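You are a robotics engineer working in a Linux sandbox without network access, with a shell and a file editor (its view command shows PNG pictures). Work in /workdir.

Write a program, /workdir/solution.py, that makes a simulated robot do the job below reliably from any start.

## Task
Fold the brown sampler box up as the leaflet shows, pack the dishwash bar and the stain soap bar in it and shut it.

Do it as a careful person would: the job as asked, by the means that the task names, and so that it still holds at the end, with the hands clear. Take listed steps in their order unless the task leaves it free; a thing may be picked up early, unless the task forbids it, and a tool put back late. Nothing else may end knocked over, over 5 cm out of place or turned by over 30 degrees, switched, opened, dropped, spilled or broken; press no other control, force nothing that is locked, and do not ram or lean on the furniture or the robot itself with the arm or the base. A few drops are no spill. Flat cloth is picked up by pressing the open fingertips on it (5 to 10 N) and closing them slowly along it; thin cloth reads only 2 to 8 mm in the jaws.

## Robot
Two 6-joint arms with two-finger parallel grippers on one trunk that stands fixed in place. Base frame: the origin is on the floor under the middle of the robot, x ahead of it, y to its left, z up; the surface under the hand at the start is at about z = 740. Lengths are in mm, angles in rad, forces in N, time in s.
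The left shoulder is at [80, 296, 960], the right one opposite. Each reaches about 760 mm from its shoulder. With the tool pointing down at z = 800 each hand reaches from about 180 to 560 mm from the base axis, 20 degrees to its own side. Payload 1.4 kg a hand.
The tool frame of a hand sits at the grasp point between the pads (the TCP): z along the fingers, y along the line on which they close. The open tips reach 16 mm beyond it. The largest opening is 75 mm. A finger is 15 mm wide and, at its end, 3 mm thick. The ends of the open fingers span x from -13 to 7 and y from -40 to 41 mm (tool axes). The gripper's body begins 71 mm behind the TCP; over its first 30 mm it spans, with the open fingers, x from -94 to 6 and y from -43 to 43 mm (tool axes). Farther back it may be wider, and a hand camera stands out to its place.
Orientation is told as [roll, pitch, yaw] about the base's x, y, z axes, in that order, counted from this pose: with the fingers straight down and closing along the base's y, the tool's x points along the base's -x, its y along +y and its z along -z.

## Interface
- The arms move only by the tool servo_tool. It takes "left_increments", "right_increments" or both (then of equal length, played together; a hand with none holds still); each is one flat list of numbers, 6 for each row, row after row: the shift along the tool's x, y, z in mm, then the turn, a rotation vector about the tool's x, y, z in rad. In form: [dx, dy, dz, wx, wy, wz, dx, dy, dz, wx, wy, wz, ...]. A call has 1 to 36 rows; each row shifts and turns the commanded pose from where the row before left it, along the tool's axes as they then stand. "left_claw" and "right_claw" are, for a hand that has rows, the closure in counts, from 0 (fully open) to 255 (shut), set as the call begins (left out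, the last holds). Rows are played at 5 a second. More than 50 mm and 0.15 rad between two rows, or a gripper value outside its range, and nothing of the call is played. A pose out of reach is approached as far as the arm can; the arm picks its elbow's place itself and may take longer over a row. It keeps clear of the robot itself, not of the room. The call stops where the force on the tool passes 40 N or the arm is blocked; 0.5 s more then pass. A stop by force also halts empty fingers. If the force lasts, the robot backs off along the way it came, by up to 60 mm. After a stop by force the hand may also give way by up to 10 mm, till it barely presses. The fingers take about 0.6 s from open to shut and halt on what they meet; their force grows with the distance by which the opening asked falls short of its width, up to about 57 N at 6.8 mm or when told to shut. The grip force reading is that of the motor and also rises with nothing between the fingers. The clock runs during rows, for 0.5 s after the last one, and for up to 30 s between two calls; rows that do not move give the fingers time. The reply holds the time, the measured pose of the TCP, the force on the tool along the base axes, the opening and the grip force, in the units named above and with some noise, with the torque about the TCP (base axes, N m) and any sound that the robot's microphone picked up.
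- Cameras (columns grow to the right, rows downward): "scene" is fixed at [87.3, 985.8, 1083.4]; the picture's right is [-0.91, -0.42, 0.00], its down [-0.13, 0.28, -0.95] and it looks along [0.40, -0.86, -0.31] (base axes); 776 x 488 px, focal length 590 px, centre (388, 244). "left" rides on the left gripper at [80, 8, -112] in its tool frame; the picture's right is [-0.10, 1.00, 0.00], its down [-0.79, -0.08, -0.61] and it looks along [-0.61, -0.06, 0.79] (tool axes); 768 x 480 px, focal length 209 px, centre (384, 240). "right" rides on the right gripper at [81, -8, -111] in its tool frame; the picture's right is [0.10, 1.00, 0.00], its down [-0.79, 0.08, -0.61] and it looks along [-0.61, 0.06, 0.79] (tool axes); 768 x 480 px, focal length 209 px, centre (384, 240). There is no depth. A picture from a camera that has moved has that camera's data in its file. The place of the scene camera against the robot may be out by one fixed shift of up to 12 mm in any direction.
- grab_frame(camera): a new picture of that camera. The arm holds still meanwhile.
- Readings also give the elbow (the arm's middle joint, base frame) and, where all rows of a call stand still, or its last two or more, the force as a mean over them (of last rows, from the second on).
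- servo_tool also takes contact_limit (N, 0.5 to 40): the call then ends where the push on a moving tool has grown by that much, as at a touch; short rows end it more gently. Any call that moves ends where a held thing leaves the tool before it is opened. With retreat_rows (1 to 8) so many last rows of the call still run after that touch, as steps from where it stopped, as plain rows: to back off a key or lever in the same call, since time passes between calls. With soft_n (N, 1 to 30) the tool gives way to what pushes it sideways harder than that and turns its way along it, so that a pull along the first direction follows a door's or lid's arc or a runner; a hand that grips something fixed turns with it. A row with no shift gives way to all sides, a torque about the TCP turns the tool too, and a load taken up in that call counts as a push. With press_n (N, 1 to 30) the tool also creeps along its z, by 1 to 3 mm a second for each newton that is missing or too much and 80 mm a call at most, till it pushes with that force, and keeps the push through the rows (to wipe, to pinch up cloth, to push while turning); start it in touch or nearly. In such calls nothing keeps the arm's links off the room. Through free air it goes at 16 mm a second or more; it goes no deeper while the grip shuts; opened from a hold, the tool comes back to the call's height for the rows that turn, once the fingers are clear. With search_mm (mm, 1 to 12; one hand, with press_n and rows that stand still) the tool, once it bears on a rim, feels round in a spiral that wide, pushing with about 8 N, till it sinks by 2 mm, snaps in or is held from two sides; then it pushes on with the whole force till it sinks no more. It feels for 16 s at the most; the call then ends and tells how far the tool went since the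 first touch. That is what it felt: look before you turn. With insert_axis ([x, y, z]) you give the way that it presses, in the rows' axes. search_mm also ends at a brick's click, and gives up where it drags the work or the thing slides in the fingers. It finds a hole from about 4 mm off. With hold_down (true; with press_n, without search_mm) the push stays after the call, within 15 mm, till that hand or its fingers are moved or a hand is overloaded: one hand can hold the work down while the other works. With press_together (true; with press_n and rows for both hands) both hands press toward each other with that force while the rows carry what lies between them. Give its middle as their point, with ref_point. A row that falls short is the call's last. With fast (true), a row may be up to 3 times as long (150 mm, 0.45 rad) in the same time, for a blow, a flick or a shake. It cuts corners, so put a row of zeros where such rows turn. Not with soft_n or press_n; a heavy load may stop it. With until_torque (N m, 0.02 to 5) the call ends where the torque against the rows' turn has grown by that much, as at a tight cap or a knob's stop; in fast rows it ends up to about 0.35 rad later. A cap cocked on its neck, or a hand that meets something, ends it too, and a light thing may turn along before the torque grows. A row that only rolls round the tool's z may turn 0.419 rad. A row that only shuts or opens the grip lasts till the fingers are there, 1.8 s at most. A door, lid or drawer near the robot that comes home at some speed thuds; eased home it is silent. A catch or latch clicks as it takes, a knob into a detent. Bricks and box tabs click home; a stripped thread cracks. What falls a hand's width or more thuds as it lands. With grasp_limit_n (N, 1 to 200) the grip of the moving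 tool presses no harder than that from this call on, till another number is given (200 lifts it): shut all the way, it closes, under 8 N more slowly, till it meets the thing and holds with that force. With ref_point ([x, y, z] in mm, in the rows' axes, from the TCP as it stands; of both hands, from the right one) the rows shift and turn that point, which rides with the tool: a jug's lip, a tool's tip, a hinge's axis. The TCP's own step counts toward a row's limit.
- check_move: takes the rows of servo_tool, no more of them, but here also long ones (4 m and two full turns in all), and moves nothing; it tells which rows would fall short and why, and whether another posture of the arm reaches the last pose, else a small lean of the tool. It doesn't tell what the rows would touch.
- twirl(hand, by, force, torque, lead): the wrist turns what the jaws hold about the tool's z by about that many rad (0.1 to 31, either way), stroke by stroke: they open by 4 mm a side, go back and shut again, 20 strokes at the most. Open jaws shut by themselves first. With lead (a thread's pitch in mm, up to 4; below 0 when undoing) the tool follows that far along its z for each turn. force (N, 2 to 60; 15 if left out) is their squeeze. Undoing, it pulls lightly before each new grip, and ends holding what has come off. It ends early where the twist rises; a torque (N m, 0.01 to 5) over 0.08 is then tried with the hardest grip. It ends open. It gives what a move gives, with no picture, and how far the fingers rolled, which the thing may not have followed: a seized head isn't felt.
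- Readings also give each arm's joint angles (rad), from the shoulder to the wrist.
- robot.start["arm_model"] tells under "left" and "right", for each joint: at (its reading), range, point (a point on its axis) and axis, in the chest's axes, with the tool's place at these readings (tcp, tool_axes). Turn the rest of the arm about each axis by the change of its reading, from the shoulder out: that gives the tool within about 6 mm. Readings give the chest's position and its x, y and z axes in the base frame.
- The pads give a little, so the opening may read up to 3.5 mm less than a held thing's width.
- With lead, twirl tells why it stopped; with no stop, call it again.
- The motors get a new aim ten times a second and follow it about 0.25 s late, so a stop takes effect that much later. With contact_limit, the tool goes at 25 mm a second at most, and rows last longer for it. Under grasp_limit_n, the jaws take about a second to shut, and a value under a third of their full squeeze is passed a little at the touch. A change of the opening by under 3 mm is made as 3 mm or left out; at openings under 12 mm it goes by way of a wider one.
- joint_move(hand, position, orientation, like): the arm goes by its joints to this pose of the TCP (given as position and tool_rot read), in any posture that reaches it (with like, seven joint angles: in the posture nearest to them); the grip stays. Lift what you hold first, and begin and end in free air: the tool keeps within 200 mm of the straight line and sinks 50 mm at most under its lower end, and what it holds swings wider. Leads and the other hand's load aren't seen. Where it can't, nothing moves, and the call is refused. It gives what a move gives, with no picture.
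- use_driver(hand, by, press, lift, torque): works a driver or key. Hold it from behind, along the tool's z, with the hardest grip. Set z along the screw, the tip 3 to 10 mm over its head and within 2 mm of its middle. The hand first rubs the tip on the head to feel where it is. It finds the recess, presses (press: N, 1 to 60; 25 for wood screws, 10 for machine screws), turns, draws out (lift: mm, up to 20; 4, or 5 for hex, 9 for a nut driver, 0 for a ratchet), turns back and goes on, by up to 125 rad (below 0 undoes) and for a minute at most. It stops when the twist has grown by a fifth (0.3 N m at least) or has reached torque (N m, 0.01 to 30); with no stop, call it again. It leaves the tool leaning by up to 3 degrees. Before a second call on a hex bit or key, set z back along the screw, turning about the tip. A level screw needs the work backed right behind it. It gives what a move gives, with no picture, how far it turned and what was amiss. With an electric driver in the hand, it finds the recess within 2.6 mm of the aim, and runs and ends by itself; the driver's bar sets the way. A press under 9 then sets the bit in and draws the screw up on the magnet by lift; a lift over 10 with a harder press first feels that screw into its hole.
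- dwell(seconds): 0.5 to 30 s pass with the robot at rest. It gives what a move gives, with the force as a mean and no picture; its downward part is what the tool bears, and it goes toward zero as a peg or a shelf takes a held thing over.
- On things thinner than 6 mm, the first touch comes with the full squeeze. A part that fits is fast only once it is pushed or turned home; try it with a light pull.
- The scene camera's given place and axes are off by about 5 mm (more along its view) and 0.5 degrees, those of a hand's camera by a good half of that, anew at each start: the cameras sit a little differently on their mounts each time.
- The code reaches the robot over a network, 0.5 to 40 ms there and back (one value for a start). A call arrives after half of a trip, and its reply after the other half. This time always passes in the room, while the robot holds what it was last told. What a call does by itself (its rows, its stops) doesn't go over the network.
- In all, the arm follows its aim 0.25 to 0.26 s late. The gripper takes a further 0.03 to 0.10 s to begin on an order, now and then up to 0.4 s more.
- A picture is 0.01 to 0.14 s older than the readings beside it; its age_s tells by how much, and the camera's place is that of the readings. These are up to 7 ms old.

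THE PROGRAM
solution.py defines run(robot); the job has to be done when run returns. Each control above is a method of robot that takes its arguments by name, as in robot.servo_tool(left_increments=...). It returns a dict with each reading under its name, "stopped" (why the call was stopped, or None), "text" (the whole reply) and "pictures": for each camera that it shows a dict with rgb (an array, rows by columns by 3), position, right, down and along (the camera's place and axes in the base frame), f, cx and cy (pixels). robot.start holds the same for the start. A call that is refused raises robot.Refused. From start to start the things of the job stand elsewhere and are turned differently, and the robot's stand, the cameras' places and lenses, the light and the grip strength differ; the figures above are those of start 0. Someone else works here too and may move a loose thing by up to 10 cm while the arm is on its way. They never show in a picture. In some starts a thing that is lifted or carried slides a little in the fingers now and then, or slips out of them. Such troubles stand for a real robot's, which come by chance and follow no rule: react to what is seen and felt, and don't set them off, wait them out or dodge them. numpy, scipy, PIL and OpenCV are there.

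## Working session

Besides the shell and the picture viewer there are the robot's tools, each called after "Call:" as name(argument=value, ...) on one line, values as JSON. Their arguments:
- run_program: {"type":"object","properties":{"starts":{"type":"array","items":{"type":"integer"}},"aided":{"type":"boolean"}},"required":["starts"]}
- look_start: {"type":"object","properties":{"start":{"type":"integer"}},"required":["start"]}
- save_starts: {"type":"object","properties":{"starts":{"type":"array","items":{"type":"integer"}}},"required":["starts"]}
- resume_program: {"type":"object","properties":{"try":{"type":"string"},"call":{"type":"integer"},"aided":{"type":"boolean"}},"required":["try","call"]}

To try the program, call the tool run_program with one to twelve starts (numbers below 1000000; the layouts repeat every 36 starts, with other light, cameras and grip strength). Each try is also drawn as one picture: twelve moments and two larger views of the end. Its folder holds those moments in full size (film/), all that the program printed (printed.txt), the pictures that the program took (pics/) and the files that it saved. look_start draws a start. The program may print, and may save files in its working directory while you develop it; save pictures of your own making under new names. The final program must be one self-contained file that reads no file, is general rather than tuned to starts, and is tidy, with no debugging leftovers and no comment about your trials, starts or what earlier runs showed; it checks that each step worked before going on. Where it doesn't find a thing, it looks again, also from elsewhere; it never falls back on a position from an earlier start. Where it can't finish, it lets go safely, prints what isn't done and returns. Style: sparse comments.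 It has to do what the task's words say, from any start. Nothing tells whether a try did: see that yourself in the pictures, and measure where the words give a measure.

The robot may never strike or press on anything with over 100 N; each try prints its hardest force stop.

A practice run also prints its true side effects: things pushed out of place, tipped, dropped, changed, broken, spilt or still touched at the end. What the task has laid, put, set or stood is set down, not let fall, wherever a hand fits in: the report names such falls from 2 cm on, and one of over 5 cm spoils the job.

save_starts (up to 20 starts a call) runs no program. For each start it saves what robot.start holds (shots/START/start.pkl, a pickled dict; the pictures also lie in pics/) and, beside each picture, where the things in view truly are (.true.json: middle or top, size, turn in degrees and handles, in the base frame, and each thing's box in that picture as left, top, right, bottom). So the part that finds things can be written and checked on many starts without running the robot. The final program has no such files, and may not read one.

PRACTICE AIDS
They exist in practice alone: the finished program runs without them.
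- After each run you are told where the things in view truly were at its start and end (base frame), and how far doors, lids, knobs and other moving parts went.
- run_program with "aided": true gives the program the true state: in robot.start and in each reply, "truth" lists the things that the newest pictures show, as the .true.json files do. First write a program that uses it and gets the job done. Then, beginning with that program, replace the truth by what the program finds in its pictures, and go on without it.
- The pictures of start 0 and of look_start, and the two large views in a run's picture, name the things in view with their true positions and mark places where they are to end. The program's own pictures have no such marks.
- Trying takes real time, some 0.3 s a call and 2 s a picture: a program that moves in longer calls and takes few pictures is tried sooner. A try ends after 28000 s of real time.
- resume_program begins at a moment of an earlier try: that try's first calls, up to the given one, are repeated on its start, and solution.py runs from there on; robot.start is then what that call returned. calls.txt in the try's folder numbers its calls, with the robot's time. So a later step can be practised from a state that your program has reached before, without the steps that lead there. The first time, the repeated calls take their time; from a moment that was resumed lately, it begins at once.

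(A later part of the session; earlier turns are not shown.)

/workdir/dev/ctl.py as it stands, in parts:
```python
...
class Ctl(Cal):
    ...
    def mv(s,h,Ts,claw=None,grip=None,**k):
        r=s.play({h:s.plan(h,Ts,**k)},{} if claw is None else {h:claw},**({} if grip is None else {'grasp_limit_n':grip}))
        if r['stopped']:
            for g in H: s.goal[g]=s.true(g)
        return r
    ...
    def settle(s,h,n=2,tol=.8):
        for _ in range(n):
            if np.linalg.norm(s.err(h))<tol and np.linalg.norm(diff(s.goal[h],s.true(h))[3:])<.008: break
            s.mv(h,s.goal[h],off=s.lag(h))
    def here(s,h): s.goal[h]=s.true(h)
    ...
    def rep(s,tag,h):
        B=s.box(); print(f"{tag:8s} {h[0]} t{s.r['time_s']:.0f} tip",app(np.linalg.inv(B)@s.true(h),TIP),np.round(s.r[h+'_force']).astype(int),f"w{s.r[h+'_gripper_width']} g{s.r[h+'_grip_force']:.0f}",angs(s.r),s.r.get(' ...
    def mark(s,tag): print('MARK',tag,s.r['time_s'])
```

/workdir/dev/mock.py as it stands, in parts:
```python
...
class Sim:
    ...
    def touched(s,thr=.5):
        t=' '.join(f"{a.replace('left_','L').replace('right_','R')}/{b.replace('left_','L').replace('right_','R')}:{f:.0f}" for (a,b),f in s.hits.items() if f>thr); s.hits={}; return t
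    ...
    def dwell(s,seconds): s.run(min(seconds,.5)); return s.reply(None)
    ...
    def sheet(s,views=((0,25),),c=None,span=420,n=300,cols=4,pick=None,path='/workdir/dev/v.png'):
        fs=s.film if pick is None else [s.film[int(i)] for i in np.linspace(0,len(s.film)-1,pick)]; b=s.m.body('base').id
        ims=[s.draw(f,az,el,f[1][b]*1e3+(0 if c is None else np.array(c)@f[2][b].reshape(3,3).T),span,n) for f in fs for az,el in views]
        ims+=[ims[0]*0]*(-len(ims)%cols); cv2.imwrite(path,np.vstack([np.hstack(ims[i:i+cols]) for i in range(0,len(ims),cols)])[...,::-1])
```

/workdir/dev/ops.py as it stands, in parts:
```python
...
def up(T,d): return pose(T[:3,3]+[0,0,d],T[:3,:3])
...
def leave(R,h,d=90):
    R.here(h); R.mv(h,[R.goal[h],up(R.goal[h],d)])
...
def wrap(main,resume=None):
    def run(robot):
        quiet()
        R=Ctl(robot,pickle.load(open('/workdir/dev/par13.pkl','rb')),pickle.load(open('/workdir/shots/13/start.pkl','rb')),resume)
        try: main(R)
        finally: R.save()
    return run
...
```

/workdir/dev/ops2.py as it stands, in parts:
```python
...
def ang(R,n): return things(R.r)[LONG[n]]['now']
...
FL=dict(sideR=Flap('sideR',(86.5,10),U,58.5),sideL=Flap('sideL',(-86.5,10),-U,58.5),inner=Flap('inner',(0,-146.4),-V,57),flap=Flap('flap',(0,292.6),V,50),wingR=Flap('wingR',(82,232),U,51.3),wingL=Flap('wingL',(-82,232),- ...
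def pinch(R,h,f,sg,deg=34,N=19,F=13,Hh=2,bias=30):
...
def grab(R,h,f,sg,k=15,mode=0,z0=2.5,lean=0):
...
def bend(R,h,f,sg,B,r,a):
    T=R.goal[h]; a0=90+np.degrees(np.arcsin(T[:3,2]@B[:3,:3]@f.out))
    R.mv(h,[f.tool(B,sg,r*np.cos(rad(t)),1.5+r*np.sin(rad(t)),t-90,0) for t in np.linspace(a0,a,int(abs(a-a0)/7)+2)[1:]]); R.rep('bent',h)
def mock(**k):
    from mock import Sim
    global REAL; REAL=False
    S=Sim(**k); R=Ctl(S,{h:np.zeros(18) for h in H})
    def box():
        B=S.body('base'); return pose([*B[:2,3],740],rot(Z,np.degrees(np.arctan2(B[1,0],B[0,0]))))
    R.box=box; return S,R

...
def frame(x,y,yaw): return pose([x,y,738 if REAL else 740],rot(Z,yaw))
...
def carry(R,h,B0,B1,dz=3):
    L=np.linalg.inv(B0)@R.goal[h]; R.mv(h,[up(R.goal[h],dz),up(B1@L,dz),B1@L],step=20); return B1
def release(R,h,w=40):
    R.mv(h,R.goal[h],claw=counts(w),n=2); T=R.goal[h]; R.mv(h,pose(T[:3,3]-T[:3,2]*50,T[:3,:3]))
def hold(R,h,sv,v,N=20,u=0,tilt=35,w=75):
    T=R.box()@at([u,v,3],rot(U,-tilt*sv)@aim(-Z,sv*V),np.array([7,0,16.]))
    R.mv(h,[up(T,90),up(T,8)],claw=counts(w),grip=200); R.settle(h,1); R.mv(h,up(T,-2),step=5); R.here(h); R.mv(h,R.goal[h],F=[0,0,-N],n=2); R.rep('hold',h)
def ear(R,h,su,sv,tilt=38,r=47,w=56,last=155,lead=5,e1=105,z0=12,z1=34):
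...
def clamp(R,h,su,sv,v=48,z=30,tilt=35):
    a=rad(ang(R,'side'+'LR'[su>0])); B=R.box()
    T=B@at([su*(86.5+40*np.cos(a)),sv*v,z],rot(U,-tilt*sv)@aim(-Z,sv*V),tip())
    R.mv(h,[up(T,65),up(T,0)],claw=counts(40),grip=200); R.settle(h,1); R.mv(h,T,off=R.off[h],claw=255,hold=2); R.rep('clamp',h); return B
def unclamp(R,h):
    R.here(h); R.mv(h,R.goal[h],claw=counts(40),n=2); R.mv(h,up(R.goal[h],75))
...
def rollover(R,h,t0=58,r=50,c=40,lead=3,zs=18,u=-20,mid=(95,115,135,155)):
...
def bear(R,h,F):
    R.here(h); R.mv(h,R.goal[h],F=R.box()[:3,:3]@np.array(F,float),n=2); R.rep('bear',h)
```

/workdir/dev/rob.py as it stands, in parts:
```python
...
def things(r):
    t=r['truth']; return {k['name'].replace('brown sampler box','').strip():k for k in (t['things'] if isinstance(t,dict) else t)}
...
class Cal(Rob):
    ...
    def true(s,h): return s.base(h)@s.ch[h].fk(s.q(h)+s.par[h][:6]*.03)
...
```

View /workdir/start0/pics/000_scene.png

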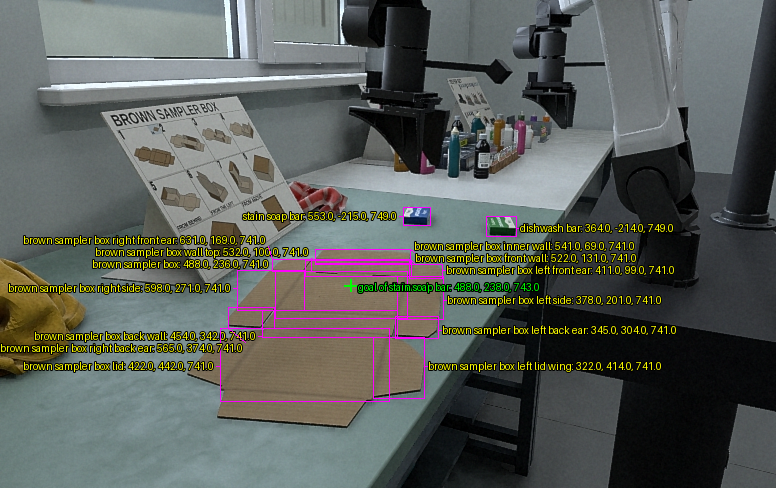

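View /workdir/dev/leaf.png

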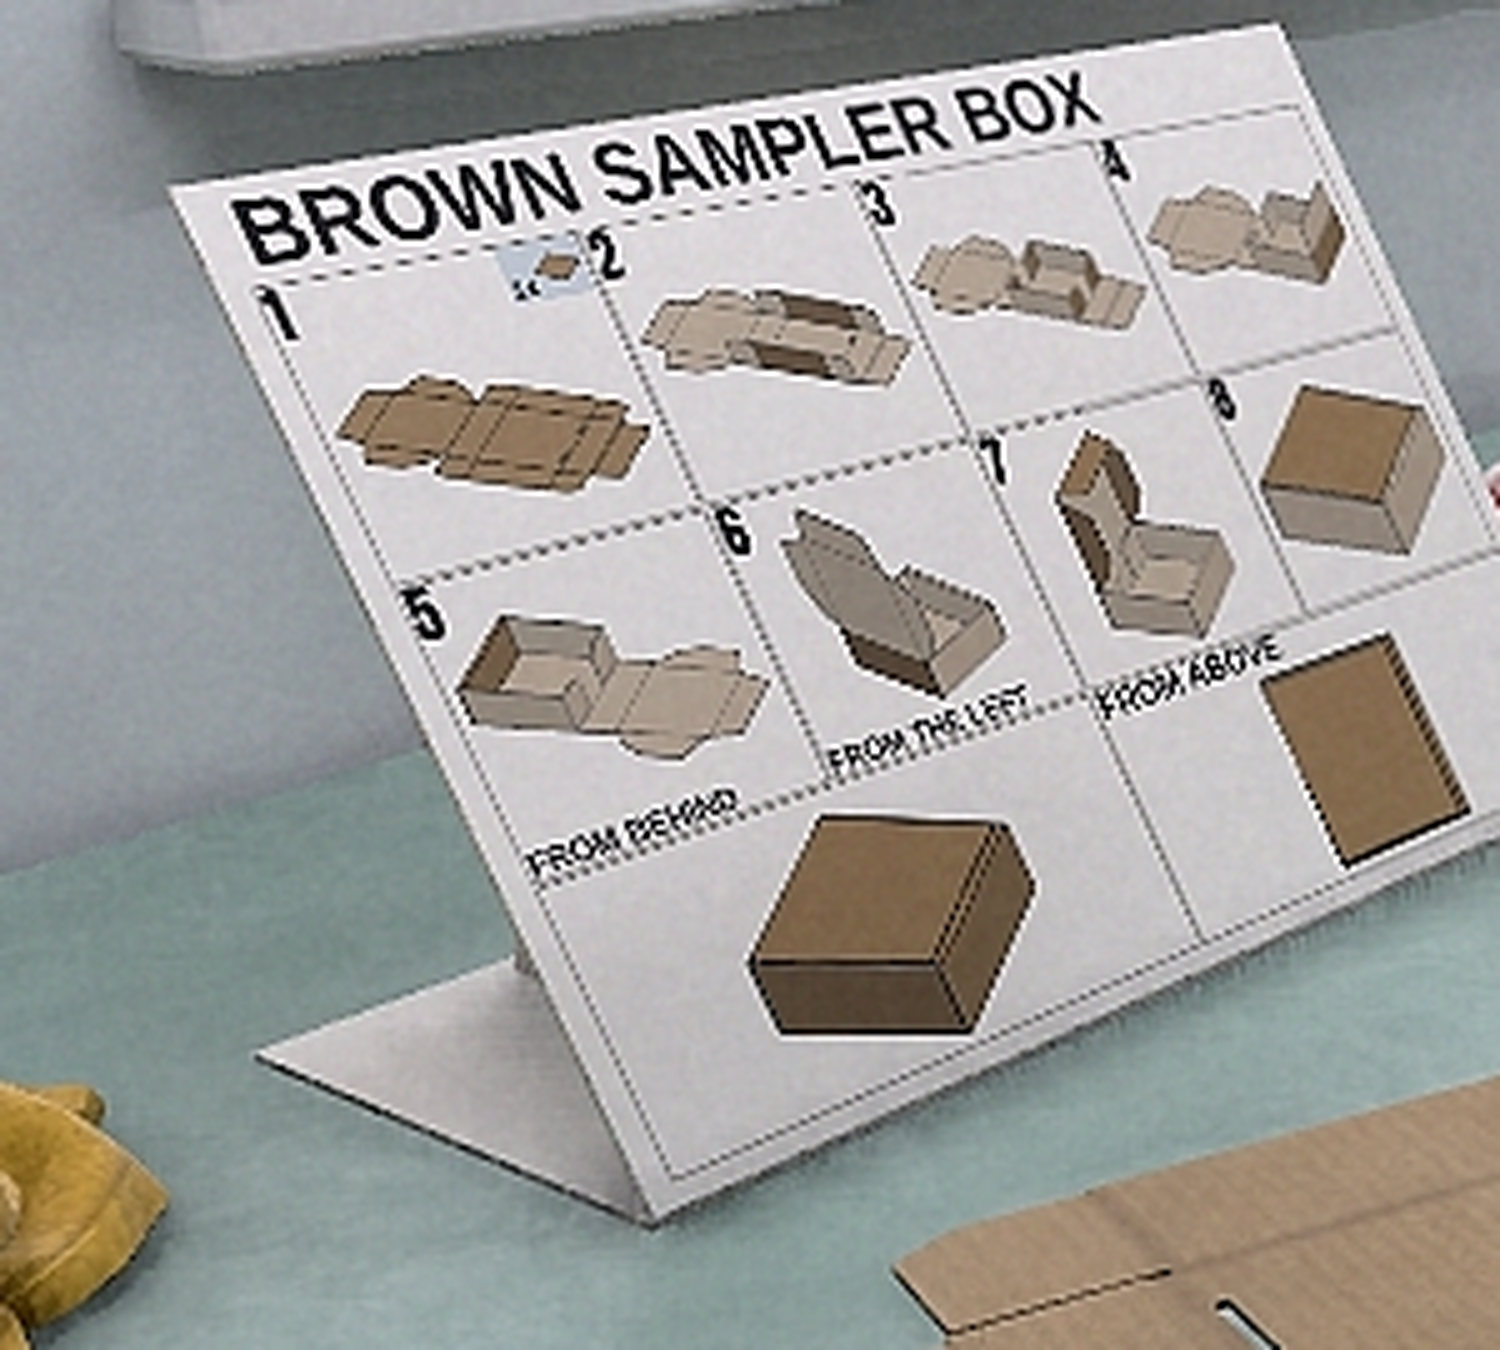

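```bash
cd /workdir; ls runs/020_start13 runs/020_start13/film; cat runs/020_start13/out.txt | cut -c1-170; python3 -c "
import json
d=json.load(open('shots/13/pics/000_scene.true.json'))
for t in (d['things'] if isinstance(d,dict) else d): print({k:v for k,v in t.items() if k!='box'})
" | cut -c1-330
```

```text
runs/020_start13:
calls.txt
film
film.png
log.pkl
out.txt
pics
printed.txt
solution.py

runs/020_start13/film:
00_0s.png
01_13s.png
02_31s.png
03_42s.png
04_54s.png
05_76s.png
06_111s.png
07_183s.png
08_193s.png
09_216s.png
10_273s.png
11_281s.png
pinch sideL -0>10 set 9.9 [-3.  0.]
pinch sideL 10>45 set 19.0 [3. 3.]
under    l t42 tip [-110.9   10.1    7.2] F [13.6 -6.7 -3.2] [-5  2  3] w61.0 g0 [456.0, 95.0, 741.0] 4.0 t0 lesi=19 
STOP stopped in row 3 (left hand): the force on the tool passed its limit at 40 N (the rea
bite     l t42 tip [-126.7   14.7   10.4] F [-0.5 -0.  -0.2] [-4  4  2] w30.2 g0 [469.0, 98.0, 741.0] 5.0 t0 lesi=18 
risen    l t44 tip [-104.4   13.    45. ] F [-12.9  14.1  -7.7] [ 0 -1 14] w2.8 g60 [480.0, 99.0, 741.0] 5.0 t0 lesi=71 frwa=1 
carried  l t46 tip [-105.3   13.3   45.7] F [-10.8  -2.   -9. ] [ 6 -4 13] w2.2 g60 [391.0, 113.0, 741.0] 19.0 t0 lesi=72 frwa=1 
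unreachable left [307.1 101.  768. ] 24.9 [ 0.4  1.3  1.   1.5  0.9 -1. ]
bent     l t49 tip [-49.5  12.2  30.7] F [ 29.1  -7.  -19.2] [-4  3 18] w2.5 g60 [343.0, 104.0, 741.0] 28.0 t0 lesi=141 lebaea=-6 lefrea=-6 
unreachable left [307.1 101.  768. ] 24.9 [ 0.4  1.3  1.   1.5  0.9 -1. ]
bent     l t53 tip [-85.3  16.8  46.5] F [ -1.   -6.1 -21. ] [ 0 -5 24] w2.0 g60 [332.0, 105.0, 741.0] 27.0 t0 lesi=90 lebaea=-1 lefrea=-1 
set0     l t54 tip [-82.   13.   38.7] F [-8.9  3.3 -3.1] [0 1 3] w25.0 g0 [341.0, 108.0, 741.0] 28.0 t0 lesi=82 lebaea=-1 lefrea=-1 
unreachable left [307.1 101.  768. ] 24.9 [ 0.4  1.3  1.   1.5  0.9 -1. ]
bent     l t60 tip [-57.   12.6  24.1] F [ 32.7  -8.5 -17.1] [-5  3 15] w2.6 g60 [353.0, 107.0, 741.0] 26.0 t0 lesi=143 lebaea=-8 lefrea=-8 
dwelt    l t70 tip [-55.7  11.6  22.6] F [ 12.   -3.8 -11.2] [ 1  1 12] w2.2 g60 [352.0, 107.0, 741.0] 26.0 t0 lesi=146 lebaea=-23 lefrea=-23 
unreachable left [307.1 101.  768. ] 24.9 [ 0.4  1.3  1.   1.5  0.9 -1. ]
bent     l t74 tip [-89.   14.2  39.4] F [-7.5  2.6 -4.9] [ 1 -2  6] w2.2 g60 [347.0, 104.0, 742.0] 24.0 t0 lesi=87 lebaea=-10 lefrea=-10 
set10    l t76 tip [-86.3  12.6  38.5] F [-2.4 -1.  -2.8] [1 0 2] w25.1 g0 [347.0, 104.0, 741.0] 24.0 t0 lesi=86 lebaea=-10 lefrea=-10 
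unreachable left [307.1 101.  768. ] 24.9 [ 0.4  1.3  1.   1.5  0.9 -1. ]
bent     l t81 tip [-56.4   9.8  22.7] F [ 22.3  -5.8 -13.7] [-6  6 13] w2.2 g60 [352.0, 108.0, 741.0] 26.0 t0 lesi=145 lebaea=-16 lefrea=-16 
dwelt    l t111 tip [-56.2  10.8  21.9] F [-1.1  1.  -7.5] [ 0  3 11] w2.2 g60 [352.0, 107.0, 741.0] 26.0 t0 lesi=146 lebaea=-24 lefrea=-24 
unreachable left [307.1 101.  768. ] 24.9 [ 0.4  1.3  1.   1.5  0.9 -1. ]
bent     l t116 tip [-88.5  12.8  38.8] F [-3.2 -5.4 -4.2] [ 2 -3  4] w2.2 g60 [346.0, 105.0, 742.0] 24.0 t0 lesi=87 lebaea=-11 lefrea=-11 
set30    l t117 tip [-85.3  13.1  37.9] F [  3.8 -10.9  -1.7] [-1  1  0] w25.1 g0 [346.0, 105.0, 742.0] 24.0 t0 lesi=87 lebaea=-11 lefrea=-11 
unreachable left [307.1 101.  768. ] 24.9 [ 0.4  1.3  1.   1.5  0.9 -1. ]
bent     l t122 tip [-56.4   9.1  22.3] F [  7.7  -0.6 -10.5] [-7  4 13] w2.2 g60 [352.0, 108.0, 741.0] 26.0 t0 lesi=145 lebaea=-16 lefrea=-16 
dwelt    l t153 tip [-56.2   8.9  21.8] F [-13.3   5.3  -5.6] [ 1  2 10] w2.2 g60 [352.0, 108.0, 741.0] 26.0 t0 lesi=146 lebaea=-24 lefrea=-24 
dwelt    l t183 tip [-56.1   9.8  21.4] F [-15.9   6.2  -4.2] [1 2 9] w2.2 g60 [352.0, 107.0, 741.0] 26.0 t0 lesi=147 lebaea=-25 lefrea=-24 
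unreachable left [307.1 101.  768. ] 24.9 [ 0.4  1.3  1.   1.5  0.9 -1. ]
bent     l t187 tip [-89.2  11.6  38.8] F [-1.9 -4.4 -4.1] [ 2 -3  1] w2.2 g60 [347.0, 106.0, 742.0] 24.0 t0 lesi=87 lebaea=-12 lefrea=-11 
set60    l t189 tip [-87.7  12.5  38.6] F [-0.  -0.7 -2.7] [-1  3  0] w25.1 g0 [347.0, 106.0, 742.0] 24.0 t0 lesi=87 lebaea=-12 lefrea=-11 
free     l t193 tip [-90.6   5.3  85.1] F [-2.7 -9.6  4.8] [ 0  0 -2] w40.1 g0 [344.0, 112.0, 742.0] 21.0 t0 lesi=86 lebaea=-12 lefrea=-11 
MARK sideL 193.1
pinch sideR 0>13 set 13.0 [ 1. -1.]
pinch sideR 13>46 set 21.3 [-1. -4.]
under    l t235 tip [106.7   9.5   5.9] F [-71.2  30.2   3.3] [ 8 -3 -1] w63.0 g0 [344.0, 107.0, 741.0] 20.0 t0 risi=21 lesi=85 lebaea=-11 lefrea=-11 
bite     l t237 tip [110.8  14.2  24.5] F [-75.1  34.5 -22.8] [ 4 -5 31] w9.6 g60 [333.0, 103.0, 741.0] 19.0 t0 risi=54 lesi=85 lebaea=-11 lefrea=-11 
risen    l t238 tip [94.2 10.7 37.9] F [-58.4  25.9  -7.6] [ 7 -3  9] w2.2 g60 [333.0, 103.0, 741.0] 19.0 t0 risi=79 lesi=85 lebaea=-11 lefrea=-11 
carried  l t240 tip [94.6 10.2 38. ] F [-71.   34.   -9.7] [-7  4  7] w2.2 g60 [359.0, 102.0, 741.0] 16.0 t0 risi=79 lesi=85 lebaea=-11 lefrea=-11 
bent     l t242 tip [56.8 12.  25. ] F [  3.2   2.7 -14.6] [-1 -2 11] w3.4 g60 [371.0, 110.0, 741.0] 13.0 t0 risi=142 ribaea=-6 rifrea=-6 lesi=85 lebaea=-11 lefrea=-11 
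dwelt    l t273 tip [54.8 10.4 22.4] F [ 5.  -1.  -7.4] [-2 -1  5] w2.2 g60 [372.0, 111.0, 741.0] 13.0 t0 risi=146 ribaea=-24 rifrea=-24 lesi=85 lebaea=-11 lefrea=-11 
bent     l t277 tip [87.3 12.5 40.5] F [ 1.4  3.7 -4.9] [-4  0 10] w2.2 g60 [383.0, 108.0, 743.0] 15.0 t1 risi=88 ribaea=-11 rifrea=-11 bawa=1 lesi=85 lebaea=-11 lefrea=-
unreachable left [483.   80.  814.3] 6.2 [ 0.5  1.3  0.3  1.5  1.5 -1. ]
free     l t281 tip [98.7  5.4 75.2] F [1685.9 -968.1  419.4] [ 3 -2 -3] w40.1 g0 [406.0, 58.0, 742.0] 1.0 t0 risi=86 ribaea=-11 rifrea=-11 lesi=85 lebaea=-11 lefrea=-11 
MARK sideR 280.9
{'name': 'brown sampler box', 'centre': [452.0, 91.0, 741.0], 'size': [173.0, 163.0, 3.0], 'yaw': 4.0, 'tilt': 0, 'foot_top_z': [740.0, 743.0]}
{'name': 'dishwash bar', 'centre': [325.0, -253.0, 749.0], 'size': [88.0, 52.0, 18.0], 'yaw': 169.0, 'tilt': 0, 'foot_top_z': [740.0, 758.0]}
{'name': 'brown sampler box inside', 'top': [452.0, 93.0, 743.0], 'size': [146.0, 126.0], 'yaw': 4.0}
{'name': 'stain soap bar', 'centre': [450.0, -267.0, 749.0], 'size': [88.0, 52.0, 18.0], 'yaw': 138.0, 'tilt': 0, 'foot_top_z': [740.0, 758.0]}
{'name': 'brown sampler box left lid wing', 'centre': [331.0, 302.0, 741.0], 'handles': [[311.0, 314.0, 741.0]], 'moves': 'turns', 'axis': [-0.08, 1.0, 0.0], 'pivot': [354.0, 300.0, 741.0], 'now': 0.0, 'shut_open': [90.0, 0.0]}
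{'name': 'brown sampler box inner wall', 'centre': [466.0, -84.0, 741.0], 'handles': [[468.0, -104.0, 741.0]], 'moves': 'turns', 'axis': [-1.0, -0.08, 0.0], 'pivot': [464.0, -55.0, 741.0], 'now': 0.0, 'shut_open': [90.0, 0.0]}
{'name': 'brown sampler box left front ear', 'centre': [346.0, -25.0, 741.0], 'handles': [[359.0, -47.0, 741.0]], 'moves': 'turns', 'axis': [-1.0, -0.08, 0.0], 'pivot': [342.0, 4.0, 741.0], 'now': -0.0, 'shut_open': [90.0, 0.0]}
{'name': 'brown sampler box lid flap', 'centre': [428.0, 407.0, 741.0], 'handles': [[426.0, 424.0, 741.0]], 'moves': 'turns', 'axis': [1.0, 0.08, 0.0], 'pivot': [430.0, 383.0, 741.0], 'now': 0.0, 'shut_open': [90.0, 0.0]}
{'name': 'brown sampler box wall top', 'centre': [463.0, -52.0, 741.0], 'moves': 'turns', 'axis': [-1.0, -0.08, 0.0], 'pivot': [463.0, -48.0, 741.0], 'now': -0.0, 'shut_open': [90.0, 0.0]}
{'name': 'brown sampler box lid', 'centre': [436.0, 307.0, 741.0], 'moves': 'turns', 'axis': [1.0, 0.08, 0.0], 'pivot': [441.0, 230.0, 741.0], 'now': 0.0, 'shut_open': [90.0, 0.0]}
{'name': 'brown sampler box front wall', 'centre': [461.0, -20.0, 741.0], 'moves': 'turns', 'axis': [-1.0, -0.08, 0.0], 'pivot': [459.0, 10.0, 741.0], 'now': -0.0, 'shut_open': [90.0, 0.0]}
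{'name': 'brown sampler box left back ear', 'centre': [329.0, 189.0, 741.0], 'handles': [[338.0, 213.0, 741.0]], 'moves': 'turns', 'axis': [1.0, 0.08, 0.0], 'pivot': [330.0, 160.0, 741.0], 'now': 0.0, 'shut_open': [90.0, 0.0]}
{'name': 'brown sampler box left side', 'centre': [337.0, 82.0, 741.0], 'moves': 'turns', 'axis': [-0.08, 1.0, 0.0], 'pivot': [366.0, 84.0, 741.0], 'now': -0.0, 'shut_open': [90.0, 0.0]}
{'name': 'brown sampler box back wall', 'centre': [444.0, 201.0, 741.0], 'moves': 'turns', 'axis': [1.0, 0.08, 0.0], 'pivot': [446.0, 172.0, 741.0], 'now': -0.0, 'shut_open': [90.0, 0.0]}
{'name': 'brown sampler box right lid wing', 'centre': [539.0, 318.0, 741.0], 'handles': [[558.0, 334.0, 741.0]], 'moves': 'turns', 'axis': [0.08, -1.0, 0.0], 'pivot': [517.0, 313.0, 741.0], 'now': 0.0, 'shut_open': [90.0, 0.0]}
{'name': 'brown sampler box right front ear', 'centre': [576.0, -7.0, 741.0], 'handles': [[573.0, -30.0, 741.0]], 'moves': 'turns', 'axis': [-1.0, -0.08, 0.0], 'pivot': [574.0, 22.0, 741.0], 'now': -0.0, 'shut_open': [90.0, 0.0]}
```

```bash
cd /workdir; cat > /tmp/t1.py <<'E'
import os; os.environ['OMP_NUM_THREADS']='1'
import sys,time; sys.path.insert(0,'/workdir/dev')
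from ops2 import *
PK=dict(left=at([330,260,900],aim(-Z,V)),right=at([330,-150,900],aim(-Z,-V)))
S,R=mock(box=(370,50,0),sets=dict(sideR=86,sideL=86,bearR=97,bearL=97,fearR=97,fearL=97,top=32,inner=32),seed=1,arms=PK)
hold(R,'left',1,15,N=22); print(rollover(R,'right')); print(S.touched(),S.mingap); S.sheet(((0,0),),c=[0,-60,20],span=330)
E
python3 /tmp/t1.py | cut -c1-200
```

```text
hold     l t4 tip [-0.4 11.3  3.8] [ 2 -2 18] w75.0 g0 [370.0, 48.0, 742.0] -0.0 t0 risi=86 lesi=86 ribaea=97 lebaea=97 rifrea=97 lefrea=97 wato=32 inwa=32 
lift     r t11 tip [ -23.  -105.1   62.1] [  1 -11   4] w-0.4 g56 [370.0, 50.0, 742.0] -0.0 t0 frwa=60 wato=44 inwa=39 
lifted   r t12 tip [ -18.2 -184.4   49.1] [ 6  3 -3] w-0.4 g56 [370.0, 50.0, 742.0] -0.0 t0 frwa=30 wato=32 inwa=32 
upright  r t17 tip [-22.6 -66.1  80.6] [ -1 -13  -2] w75.2 g2 [370.0, 54.0, 742.0] -0.1 t0 frwa=85 
v95      r t18 tip [-22.1 -60.4  70.9] [ -2 -14   1] w59.4 g3 [370.0, 57.0, 742.0] -0.0 t0 frwa=91 
v115     r t19 tip [-21.  -61.4  55. ] [ -7 -14  12] w49.2 g3 [370.0, 57.0, 742.0] -0.0 t0 wato=42 inwa=41 
v135     r t19 tip [-20.2 -66.5  37. ] [ -4 -11  16] w38.0 g7 [371.0, 60.0, 741.0] 0.2 t0 risi=88 lesi=88 rifrea=93 lefrea=93 frwa=88 wato=63 inwa=60 
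v155     r t20 tip [-19.6 -71.6  19.6] [-5 -6 15] w25.1 g9 [371.0, 61.0, 741.0] 0.4 t0 rifrea=90 lefrea=90 wato=81 inwa=77 
squeeze  r t22 tip [-16.2 -78.9  52.5] [ 3 -1 42] w7.9 g57 [364.0, 76.0, 741.0] 1.1 t0 risi=90 lesi=89 frwa=90 wato=91 inwa=89 click
off      r t23 tip [-13.3 -80.8 120. ] [-1 -3 -3] w40.0 g0 [364.0, 77.0, 742.0] 1.2 t0 wato=90 
90 90 90
base/Lp0:44 base/Lm0:26 inner/Rp0:2367 inner/Rm0:2 front/Rm0:89 Rp0/top:2296 fearL/Rp0:5 front/Rp0:63 Lp2/Rp1:15 -0.00775093899205367
```

View /workdir/dev/v.png

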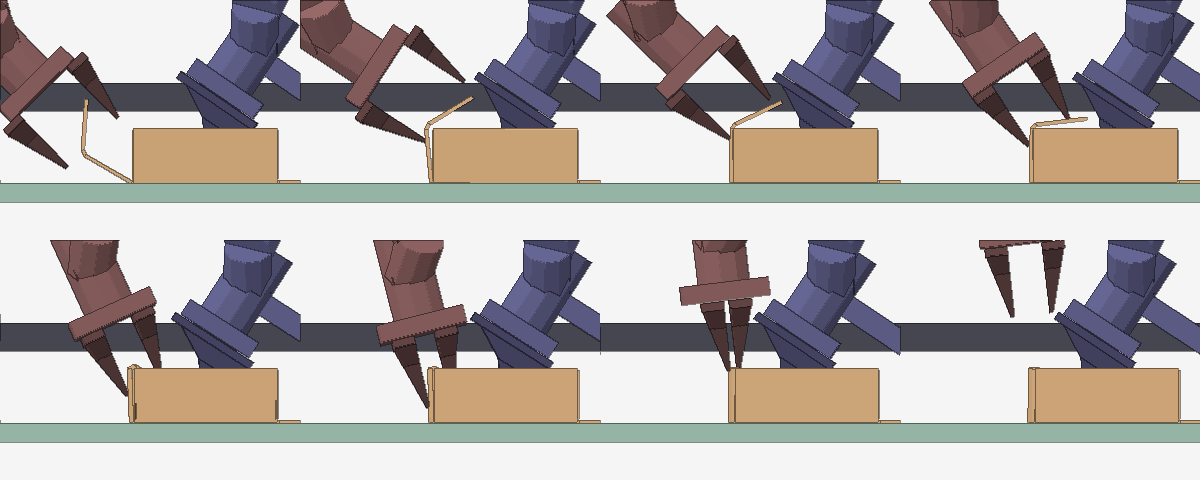

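```bash
cd /workdir; cat >> dev/ops2.py <<'E'
PARK=dict(left=lambda:at([300,290,900],aim(-Z,V)),right=lambda:at([300,-220,900],aim(-Z,-V)))
def park(R,h):
    R.here(h); T=R.goal[h]; R.mv(h,[up(T,max(0,880-T[2,3])),PARK[h]()],step=45)
def crease(R,h,f,sg,a,B1=None,dwell=3,need=16,deg=34):
    for k in range(4):
        if ang(R,f.name)>need: break
        pinch(R,h,f,sg,deg=deg)
    B,r=grab(R,h,f,sg,k=8)
    if B1 is not None: B=carry(R,h,B,B1)
    bend(R,h,f,sg,B,r,a); R.robot.dwell(seconds=dwell); bend(R,h,f,sg,B,r,88); release(R,h); R.rep('creased',h)
def ears(R,su,B1):
    B=clamp(R,'left',su,1); carry(R,'left',B,B1); R.settle('left'); bear(R,'left',[0,0,-8]); ear(R,'right',su,-1)
    clamp(R,'right',su,-1); bear(R,'right',[0,0,-8]); unclamp(R,'left'); ear(R,'left',su,1); unclamp(R,'right')
E
cat > solution.py <<'E'
import sys,re; sys.path.insert(0,'/workdir/dev')
from ops2 import *
def main(R):
    park(R,'left'); crease(R,'right',FL['inner'],1,125); park(R,'right'); R.mark('inner')
    ears(R,1,frame(345,50,0)); R.mark('far'); ears(R,-1,frame(370,50,0)); R.mark('near')
    hold(R,'left',1,25,N=22); rollover(R,'right'); leave(R,'left'); R.rep('end','left'); R.mark('front')
run=wrap(main,'020_start13')
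E
cat > dev/try_mock.py <<'E'
import os; os.environ['OMP_NUM_THREADS']='1'
import sys,runpy; sys.path.insert(0,'/workdir/dev')
from ops2 import *
S,R=mock(**eval('dict('+sys.argv[1]+')'))
runpy.run_path('/workdir/solution.py')['main'](R); print(S.touched())
E
python3 dev/try_mock.py "box=(406,58,1),seed=1,sets=dict(sideR=86,sideL=86,bearR=-11,bearL=-11,fearR=-11,fearL=-11)" | sed 's/ tip//; s/\.0,/,/g' | cut -c1-150
```

```text
pinch inner -0>27 set 11.4 [-0.4  6.4]
pinch inner 11>35 set 15.8 [-1.3  6.3]
pinch inner 16>39 set 18.4 [-1.1  5.2]
under    r t33 [  -0.5 -166.8    6.7] [-7 -5  1] w60.3 g0 [403, 77, 742.0] 2.0 t0 risi=86 lesi=86 ribaea=-11 lebaea=-11 rifrea=-11 lefrea=-11 wato=5 i
bite     r t34 [  -1.2 -155.4   29. ] [-1  4 21] w-0.3 g57 [407, 87, 742.0] 2.9 t0 wato=22 inwa=50 
risen    r t36 [  -1.4 -148.2   37.8] [-5 -2  1] w-0.3 g56 [401, 78, 741.0] 3.1 t0 frwa=9 wato=31 inwa=42 
unreachable right [407.5 -45.3 786.9] 49.0 [0.7 1.6 0.1 1.5 2.  0.7]
STOP force limit
bent     r t38 [  -0.9 -137.6   25.5] [-6 -5  3] w0.0 g57 [457, 122, 742.0] -2.5 t0 frwa=4 wato=51 inwa=57 
bent     r t40 [  -1.8 -143.9   33.3] [7 5 0] w-0.3 g56 [399, 74, 743.0] 2.9 t1 frwa=10 wato=36 inwa=40 
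creased  r t41 [  -0.1 -160.5   81.3] [-3  0 -3] w40.0 g0 [399, 90, 742.0] 2.9 t0 frwa=2 wato=26 inwa=30 
MARK inner 44.300000000008176
clamp    l t48 [86.5 49.2 28.7] [ 1 -1  2] w2.7 g57 [403, 89, 742.0] 3.3 t0 risi=90 
bear     l t51 [86.2 49.  27.2] [-1  0  6] w2.8 g57 [348, 52, 742.0] 0.2 t0  
ear1     r t56 [ 12.7 -87.6  26.2] [-2 -7  1] w55.9 g0 [343, 59, 742.0] 0.3 t0 rifrea=90 
off      r t57 [  32.6 -126.    73.8] [-2  3 -4] w55.9 g0 [343, 56, 742.0] 0.6 t0 rifrea=48 
ear2     r t61 [ 80.4 -57.9  18. ] [-8 -8 -1] w56.0 g1 [349, 60, 742.0] 1.8 t0 rifrea=132 
squeeze  r t62 [ 85.5 -59.7  19.9] [ 5 -2 -2] w4.7 g25 [345, 63, 746.0] -0.9 t3 rifrea=175 bawa=3 
off      r t64 [ 71.5 -92.9  73.6] [-3  2 -4] w55.9 g0 [344, 57, 744.0] 0.7 t2 rifrea=97 
clamp    r t67 [ 86.7 -46.7  28.2] [1 1 3] w2.6 g57 [344, 57, 742.0] -0.5 t0 bawa=0 
bear     r t68 [ 86.8 -46.5  26.7] [ 0 -1 12] w2.7 g57 [344, 58, 742.0] -0.6 t0  
ear1     l t73 [14.  86.1 27. ] [ 2  7 -5] w55.9 g0 [339, 55, 742.0] 0.2 t0 ribaea=95 rifrea=94 
off      l t74 [ 31.6 122.9  77. ] [ 0 -3 -5] w55.9 g0 [341, 57, 742.0] -0.3 t0 ribaea=51 
ear2     l t78 [77.  57.3 25. ] [-11   7   2] w56.1 g1 [351, 52, 742.0] -2.1 t0 ribaea=133 
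squeeze  l t79 [84.9 53.6 24.6] [ 8  0 -5] w5.3 g25 [343, 54, 745.0] -0.2 t2 ribaea=175 rifrea=95 bawa=-2 
off      l t81 [68.4 96.7 76.8] [-1 -3 -5] w55.9 g0 [344, 54, 744.0] -1.1 t2 ribaea=97 
MARK far 82.69999999998866
clamp    l t86 [-86.9  48.8  29.2] [1 3 6] w2.7 g57 [339, 51, 742.0] -2.2 t0 risi=86 lesi=90 rifrea=97 bawa=0 
bear     l t88 [-86.4  48.8  26.6] [1 0 6] w2.7 g57 [364, 56, 742.0] 0.3 t0  
ear1     r t92 [-18.8 -91.9  25.8] [-4 -8  1] w55.9 g0 [369, 69, 742.0] 1.6 t0 lefrea=84 
off      r t94 [ -30.3 -128.3   74.2] [-2  3 -4] w55.9 g0 [364, 64, 743.0] 1.2 t1 lefrea=45 
ear2     r t97 [-76.9 -64.8  18.3] [11 -3 -3] w56.2 g2 [352, 70, 743.0] -0.0 t1 lesi=92 lefrea=124 
squeeze  r t99 [-85.1 -59.1  21.8] [ 0 -5  2] w2.4 g25 [361, 69, 744.0] 0.7 t2 lesi=90 lefrea=175 bawa=2 
off      r t101 [-67.4 -92.2  74.7] [-3  3 -5] w55.9 g0 [361, 64, 746.0] 0.8 t3 lefrea=98 
clamp    r t103 [-86.  -44.8  28.6] [3 2 3] w-0.7 g57 [361, 58, 743.0] -0.9 t1 lefrea=94 bawa=0 
bear     r t104 [-85.9 -44.8  26. ] [2 1 8] w2.8 g57 [360, 60, 742.0] -0.5 t0 lefrea=97 
ear1     l t109 [-13.9  85.4  27.8] [ 0  8 -3] w55.9 g0 [364, 52, 742.0] -1.7 t0 lebaea=96 lefrea=95 
off      l t111 [-25.1 121.   77.2] [ 0 -4 -6] w55.9 g0 [361, 57, 742.0] -1.0 t0 lebaea=51 lefrea=91 
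ear2     l t114 [-84.   55.   25.6] [12  5 -5] w56.1 g2 [356, 54, 742.0] -0.1 t0 lebaea=139 lefrea=92 
squeeze  l t116 [-85.5  50.3  28. ] [-4  2  2] w5.5 g25 [361, 56, 743.0] -0.9 t1 lebaea=176 bawa=-2 
off      l t118 [-68.7  95.5  77.5] [ 0 -5 -6] w55.9 g0 [358, 55, 743.0] -0.8 t1 lebaea=98 
MARK near 119.1999999999036
hold     l t123 [-0.2 21.3  3.9] [ 2 -2 17] w75.0 g0 [362, 51, 742.0] 0.6 t0 lesi=86 lefrea=98 bawa=0 
lift     r t129 [ -22.7 -106.    62.4] [  1 -11   4] w-0.4 g56 [362, 54, 742.0] 0.6 t0 frwa=62 wato=37 inwa=35 
lifted   r t130 [ -19.2 -189.6   45. ] [ 5  3 -3] w-0.4 g56 [362, 54, 742.0] 0.6 t0 frwa=31 wato=26 inwa=30 
upright  r t135 [-22.4 -64.   81.4] [ -1 -14   0] w75.2 g2 [362, 56, 742.0] 0.6 t0 frwa=87 
v95      r t136 [-22.1 -60.4  70.8] [ -2 -14   2] w59.4 g2 [363, 61, 742.0] 0.6 t0 frwa=91 
v115     r t137 [-21.  -61.4  55.3] [ -7 -14  13] w49.2 g3 [363, 61, 741.0] 0.5 t0 wato=40 inwa=42 
v135     r t138 [-20.6 -66.3  37. ] [-2 -9 16] w37.8 g8 [363, 62, 741.0] 0.6 t0 lesi=88 rifrea=94 lefrea=94 frwa=89 wato=63 inwa=57 
v155     r t138 [-20.  -71.8  19.2] [-3 -5 15] w25.0 g8 [363, 62, 742.0] 0.8 t0 risi=89 rifrea=90 lefrea=90 wato=80 inwa=79 
squeeze  r t140 [-13.6 -79.   52. ] [ 0  0 45] w7.7 g57 [347, 82, 741.0] 0.6 t0 lesi=90 frwa=90 wato=91 inwa=89 click
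off      r t141 [-11.4 -78.9 116.1] [-2 -2 -3] w40.0 g0 [347, 82, 741.0] 0.6 t0  
end      l t142 [12.4  1.1 87. ] [ 0  0 -7] w75.0 g0 [346, 83, 742.0] 0.6 t0  
MARK front 142.4999999999523
front/Rp0:25 inner/Rm0:78 Rp0/top:2333 inner/Rp0:2398 fearR/Rp2:1 Rm0/table:6 Lp0/sideR:88 Lm0/sideR:86 fearR/Rm0:25 fearR/Rm1:1 fearR/Rp0:24 Rm0/side
```

```bash
cd /workdir; sed -i "s/FL\['inner'\],1,125)/FL['inner'],1,122,frame(350,20,0))/" solution.py; cat > dev/last.sh <<'E'
cat $(ls -d /workdir/runs/* | tail -${1:-1} | head -1)/out.txt | sed 's/ tip//; s/\.0,/,/g; s/\.0\]/]/g; s/  */ /g' | cut -c1-${2:-170}
E
tail -3 runs/020_start13/calls.txt | cut -c1-200
```

```text
91 280.9 s servo_tool
92 280.9 s grab_frame
93 281.0 s grab_frame
```

Call:
resume_program(try="020_start13", call=93, aided=true)

```text
start 13: the program crashed; ended at 377 s after 58 calls; force stops 1, the hardest at 40 N; side effects: none; picture: runs/022_start13/film.png
truly, at the start (base frame, mm): brown sampler box middle [452.0, 91.0, 741.0], turned 4.0 degrees; dishwash bar middle [325.0, -253.0, 749.0], turned 169.0 degrees; brown sampler box inside top [452.0, 93.0, 743.0], turned 4.0 degrees; stain soap bar middle [450.0, -267.0, 749.0], turned 138.0 degrees; brown sampler box left lid wing middle [331.0, 302.0, 741.0], turned to 0.0 degrees (shut 90.0, open 0.0); brown sampler box inner wall middle [466.0, -84.0, 741.0], turned to 0.0 degrees (shut 90.0, open 0.0); brown sampler box left front ear middle [346.0, -25.0, 741.0], turned to -0.0 degrees (shut 90.0, open 0.0); brown sampler box lid flap middle [428.0, 407.0, 741.0], turned to 0.0 degrees (shut 90.0, open 0.0); brown sampler box wall top middle [463.0, -52.0, 741.0], turned to -0.0 degrees (shut 90.0, open 0.0);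 brown sampler box lid middle [436.0, 307.0, 741.0], turned to 0.0 degrees (shut 90.0, open 0.0); brown sampler box front wall middle [461.0, -20.0, 741.0], turned to -0.0 degrees (shut 90.0, open 0.0); brown sampler box left back ear middle [329.0, 189.0, 741.0], turned to 0.0 degrees (shut 90.0, open 0.0); brown sampler box left side middle [337.0, 82.0, 741.0], turned to -0.0 degrees (shut 90.0, open 0.0); brown sampler box back wall middle [444.0, 201.0, 741.0], turned to -0.0 degrees (shut 90.0, open 0.0); brown sampler box right lid wing middle [539.0, 318.0, 741.0], turned to 0.0 degrees (shut 90.0, open 0.0); brown sampler box right front ear middle [576.0, -7.0, 741.0], turned to -0.0 degrees (shut 90.0, open 0.0)
truly, at the end (base frame, mm): brown sampler box middle [345.0, 17.0, 742.0], turned 2.0 degrees; dishwash bar middle [325.0, -253.0, 749.0], turned 169.0 degrees; brown sampler box inside top [345.0, 18.0, 743.0], turned 2.0 degrees; stain soap bar middle [450.0, -267.0, 749.0], turned 138.0 degrees; brown sampler box inner wall middle [350.0, -141.0, 769.0], turned to 65.4 degrees (shut 90.0, open 0.0); brown sampler box lid flap middle [336.0, 333.0, 742.0], turned to 0.0 degrees (shut 90.0, open 0.0); brown sampler box lid middle [339.0, 233.0, 741.0], turned to 0.0 degrees (shut 90.0, open 0.0); brown sampler box left front ear middle [254.0, -93.0, 770.0], turned to -10.9 degrees (shut 90.0, open 0.0); brown sampler box left lid wing middle [234.0, 233.0, 742.0], turned to 0.4 degrees (shut 90.0, open 0.0); brown sampler box wall top middle [349.0, -127.0, 742.0], turned to 1.0 degrees (shut 90.0, open 0.0); brown sampler box front wall middle [348.0, -94.0, 742.0], turned to 0.7 degrees (shut 90.0, open 0.0); brown sampler box right lid wing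 middle [443.0, 239.0, 742.0], turned to 0.2 degrees (shut 90.0, open 0.0); brown sampler box left back ear middle [247.0, 121.0, 770.0], turned to -11.2 degrees (shut 90.0, open 0.0); brown sampler box right front ear middle [446.0, -88.0, 769.0], turned to -8.5 degrees (shut 90.0, open 0.0); brown sampler box back wall middle [342.0, 127.0, 742.0], turned to -0.0 degrees (shut 90.0, open 0.0); brown sampler box right back ear middle [441.0, 126.0, 768.0], turned to -11.0 degrees (shut 90.0, open 0.0)
truly, parts that move: brown sampler box left lid wing turns from 90 (shut) to 0 (open) degrees: 0 at the start, 0 to 0.4 on the way, 0.4 at the end; brown sampler box inner wall turns from 90 (shut) to 0 (open) degrees: 0 at the start, -0.6 to 116.7 on the way, 65.4 at the end; brown sampler box left front ear turns from 90 (shut) to 0 (open) degrees: -0 at the start, -24.3 to -0 on the way, -10.9 at the end; brown sampler box lid flap turns from 90 (shut) to 0 (open) degrees: 0 at the start, 0 to 0 on the way, 0 at the end; brown sampler box wall top turns from 90 (shut) to 0 (open) degrees: -0 at the start, -0.6 to 9.7 on the way, 1 at the end; brown sampler box lid turns from 90 (shut) to 0 (open) degrees: 0 at the start, -0.6 to 0.9 on the way, 0 at the end; brown sampler box front wall turns from 90 (shut) to 0 (open) degrees: -0 at the start, -0.2 to 0.8 on the way, 0.7 at the end; brown sampler box left back ear turns from 90 (shut) to 0 (open) degrees: 0 at the start, -24.6 to 0.1 on the way, -11.2 at the end
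Traceback (most recent call last):
  File "/workdir/dev/ops.py", line 14, in run
    try: main(R)
         ~~~~^^^
  File "solution.py", line 5, in main
    ears(R,1,frame(345,50,0)); R.mark('far'); ears(R,-1,frame(370,50,0)); R.mark('near')
    ~~~~^^^^^^^^^^^^^^^^^^^^^
  File "/workdir/dev/ops2.py", line 141, in ears
    B=clamp(R,'left',su,1); carry(R,'left',B,B1); R.settle('left'); bear(R,'left',[0,0,-8]); ear(R,'right',su,-1)
  File "/workdir/dev/ops2.py", line 93, in clamp
    a=rad(ang(R,'side'+'LR'[su>0])); B=R.box()
          ~~~^^^^^^^^^^^^^^^^^^^^^
  File "/workdir/dev/ops2.py", line 5, in ang
    def ang(R,n): return things(R.r)[LONG[n]]['now']
                         ~~~~~~~~~~~^^^^^^^^^
KeyError: 'right side'
```

```bash
cd /workdir; sh dev/last.sh
```

```text
unreachable left [504. 65.6 854.5] 7.6 [ 0.5 1.2 0.4 1.4 1.5 -1. ]
pinch inner -0>-0 set -0.1 [-6. 1.]
pinch inner -0>28 set 8.5 [-3. 1.]
pinch inner 8>36 set 14.4 [-3. 4.]
pinch inner 14>46 set 18.6 [-2. 5.]
under r t360 [ 0.5 -168.3 7.3] [-7 -4 2] w59.9 g0 [392, 72, 742] 0.0 t0 inwa=19 rifrea=-8 lefrea=-11 lebaea=-11 risi=76 lesi=85 
bite r t361 [ -1.9 -181.1 21.5] [ 1 -3 27] w11.0 g60 [390, 88, 742] 0.0 t0 inwa=43 
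risen r t363 [ 0.6 -156.1 42.2] [-4 -3 6] w2.2 g60 [390, 87, 742] 0.0 t0 inwa=71 wato=6 
bent r t366 [ 1. -129.3 37.5] [-4 0 9] w2.2 g60 [342, 26, 742] 2.0 t0 inwa=117 wato=3 
bent r t371 [ 1.1 -145.2 42.6] [ 2 -1 12] w2.0 g60 [341, 8, 742] 0.0 t0 inwa=91 wato=0 
creased r t373 [ 3.6 -144.6 84.3] [ 0 0 -2] w40.0 g0 [345, 17, 742] 2.0 t0 inwa=65 
MARK inner 376.8
```

```bash
cd /workdir; python3 - <<'E'
import sys; sys.path.insert(0,'dev')
from ops2 import *
L=pickle.load(open('runs/022_start13/log.pkl','rb'))
for k,c,r in L:
    th=things(r); g=lambda n:round(th[n]['now'],1) if n in th else None
    if r['time_s']<290 or r['time_s']>357: print(k,r['time_s'],len(th),g('right side'),g('inner wall'),g('wall top'),np.array(r['left_position']),np.array(r['right_force']),np.round(r['right_torque'],2).tolist(),list(r['pictures']))
E
```

```text
start 281.0 16 86.4 -0.0 0.0 [508.2  70.9 830. ] [ 0.8 -0.2 -0.1] [0.0, 0.0, 0.02] ['scene']
move 283.4 16 None -0.0 0.0 [309.5 286.6 915.8] [-0.4 -0.9  0.6] [0.03, -0.01, -0.01] []
move 285.7 16 86.4 -0.0 0.0 [307.5 287.8 916.3] [ 0.1 -0.7  3. ] [-0.12, -0.01, 0.03] []
move 286.4 16 86.4 -0.0 0.0 [307.5 287.8 916.4] [ 0.5 -1.5  2.3] [-0.12, 0.0, 0.05] []
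move 287.1 16 86.4 -0.0 0.0 [307.6 287.8 916.4] [ 1.2 -0.2  2. ] [-0.09, 0.03, 0.02] []
move 288.1 16 86.4 -0.0 0.0 [307.6 287.8 916.5] [-7.3 -3.1  4.2] [-0.04, -0.04, -0.01] []
move 289.0 16 86.4 -0.0 0.1 [307.7 287.8 916.5] [-0.9 -0.3 20.1] [-0.11, -0.08, 0.01] []
move 357.6 16 76.3 18.6 0.7 [308.1 288.2 917.5] [-0.3  1.1  2.4] [-0.1, 0.0, -0.05] []
move 358.9 16 76.3 18.6 0.6 [308.1 288.2 917.5] [-5.6 -4.7  2.5] [0.03, -0.01, 0.03] []
move 359.6 16 76.3 18.6 0.6 [308.1 288.2 917.5] [-6.6 -3.7  2. ] [0.03, -0.04, 0.06] []
move 360.9 16 76.3 43.3 0.2 [308.1 288.2 917.5] [ 1.  -3.1 27.1] [0.74, -0.22, -0.11] []
move 362.7 16 76.3 71.4 6.0 [308.1 288.2 917.5] [-4.  -2.6  6.4] [0.31, 0.42, 0.01] []
move 364.5 16 76.3 71.6 5.7 [308.1 288.2 917.5] [7.4 2.2 8.4] [0.13, 0.68, -0.06] []
move 366.2 16 76.3 116.7 3.1 [308.1 288.2 917.5] [-3.7  0.   8.8] [0.02, -0.14, 0.06] []
move 371.3 16 76.3 90.8 0.0 [308.1 288.2 917.5] [ 1.9 -0.7 11.9] [-0.18, -0.29, 0.0] []
move 372.4 16 76.3 73.2 0.5 [308.1 288.3 917.5] [-0.4 -1.8  2.8] [-0.08, 0.0, -0.02] []
move 373.3 16 76.3 65.4 1.0 [308.1 288.3 917.5] [ 0.3  0.  -2.3] [-0.03, -0.09, -0.07] []
move 376.8 16 None 65.4 1.0 [308.  288.3 917.5] [4.2 3.2 0.4] [0.1, 0.02, -0.04] []
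```

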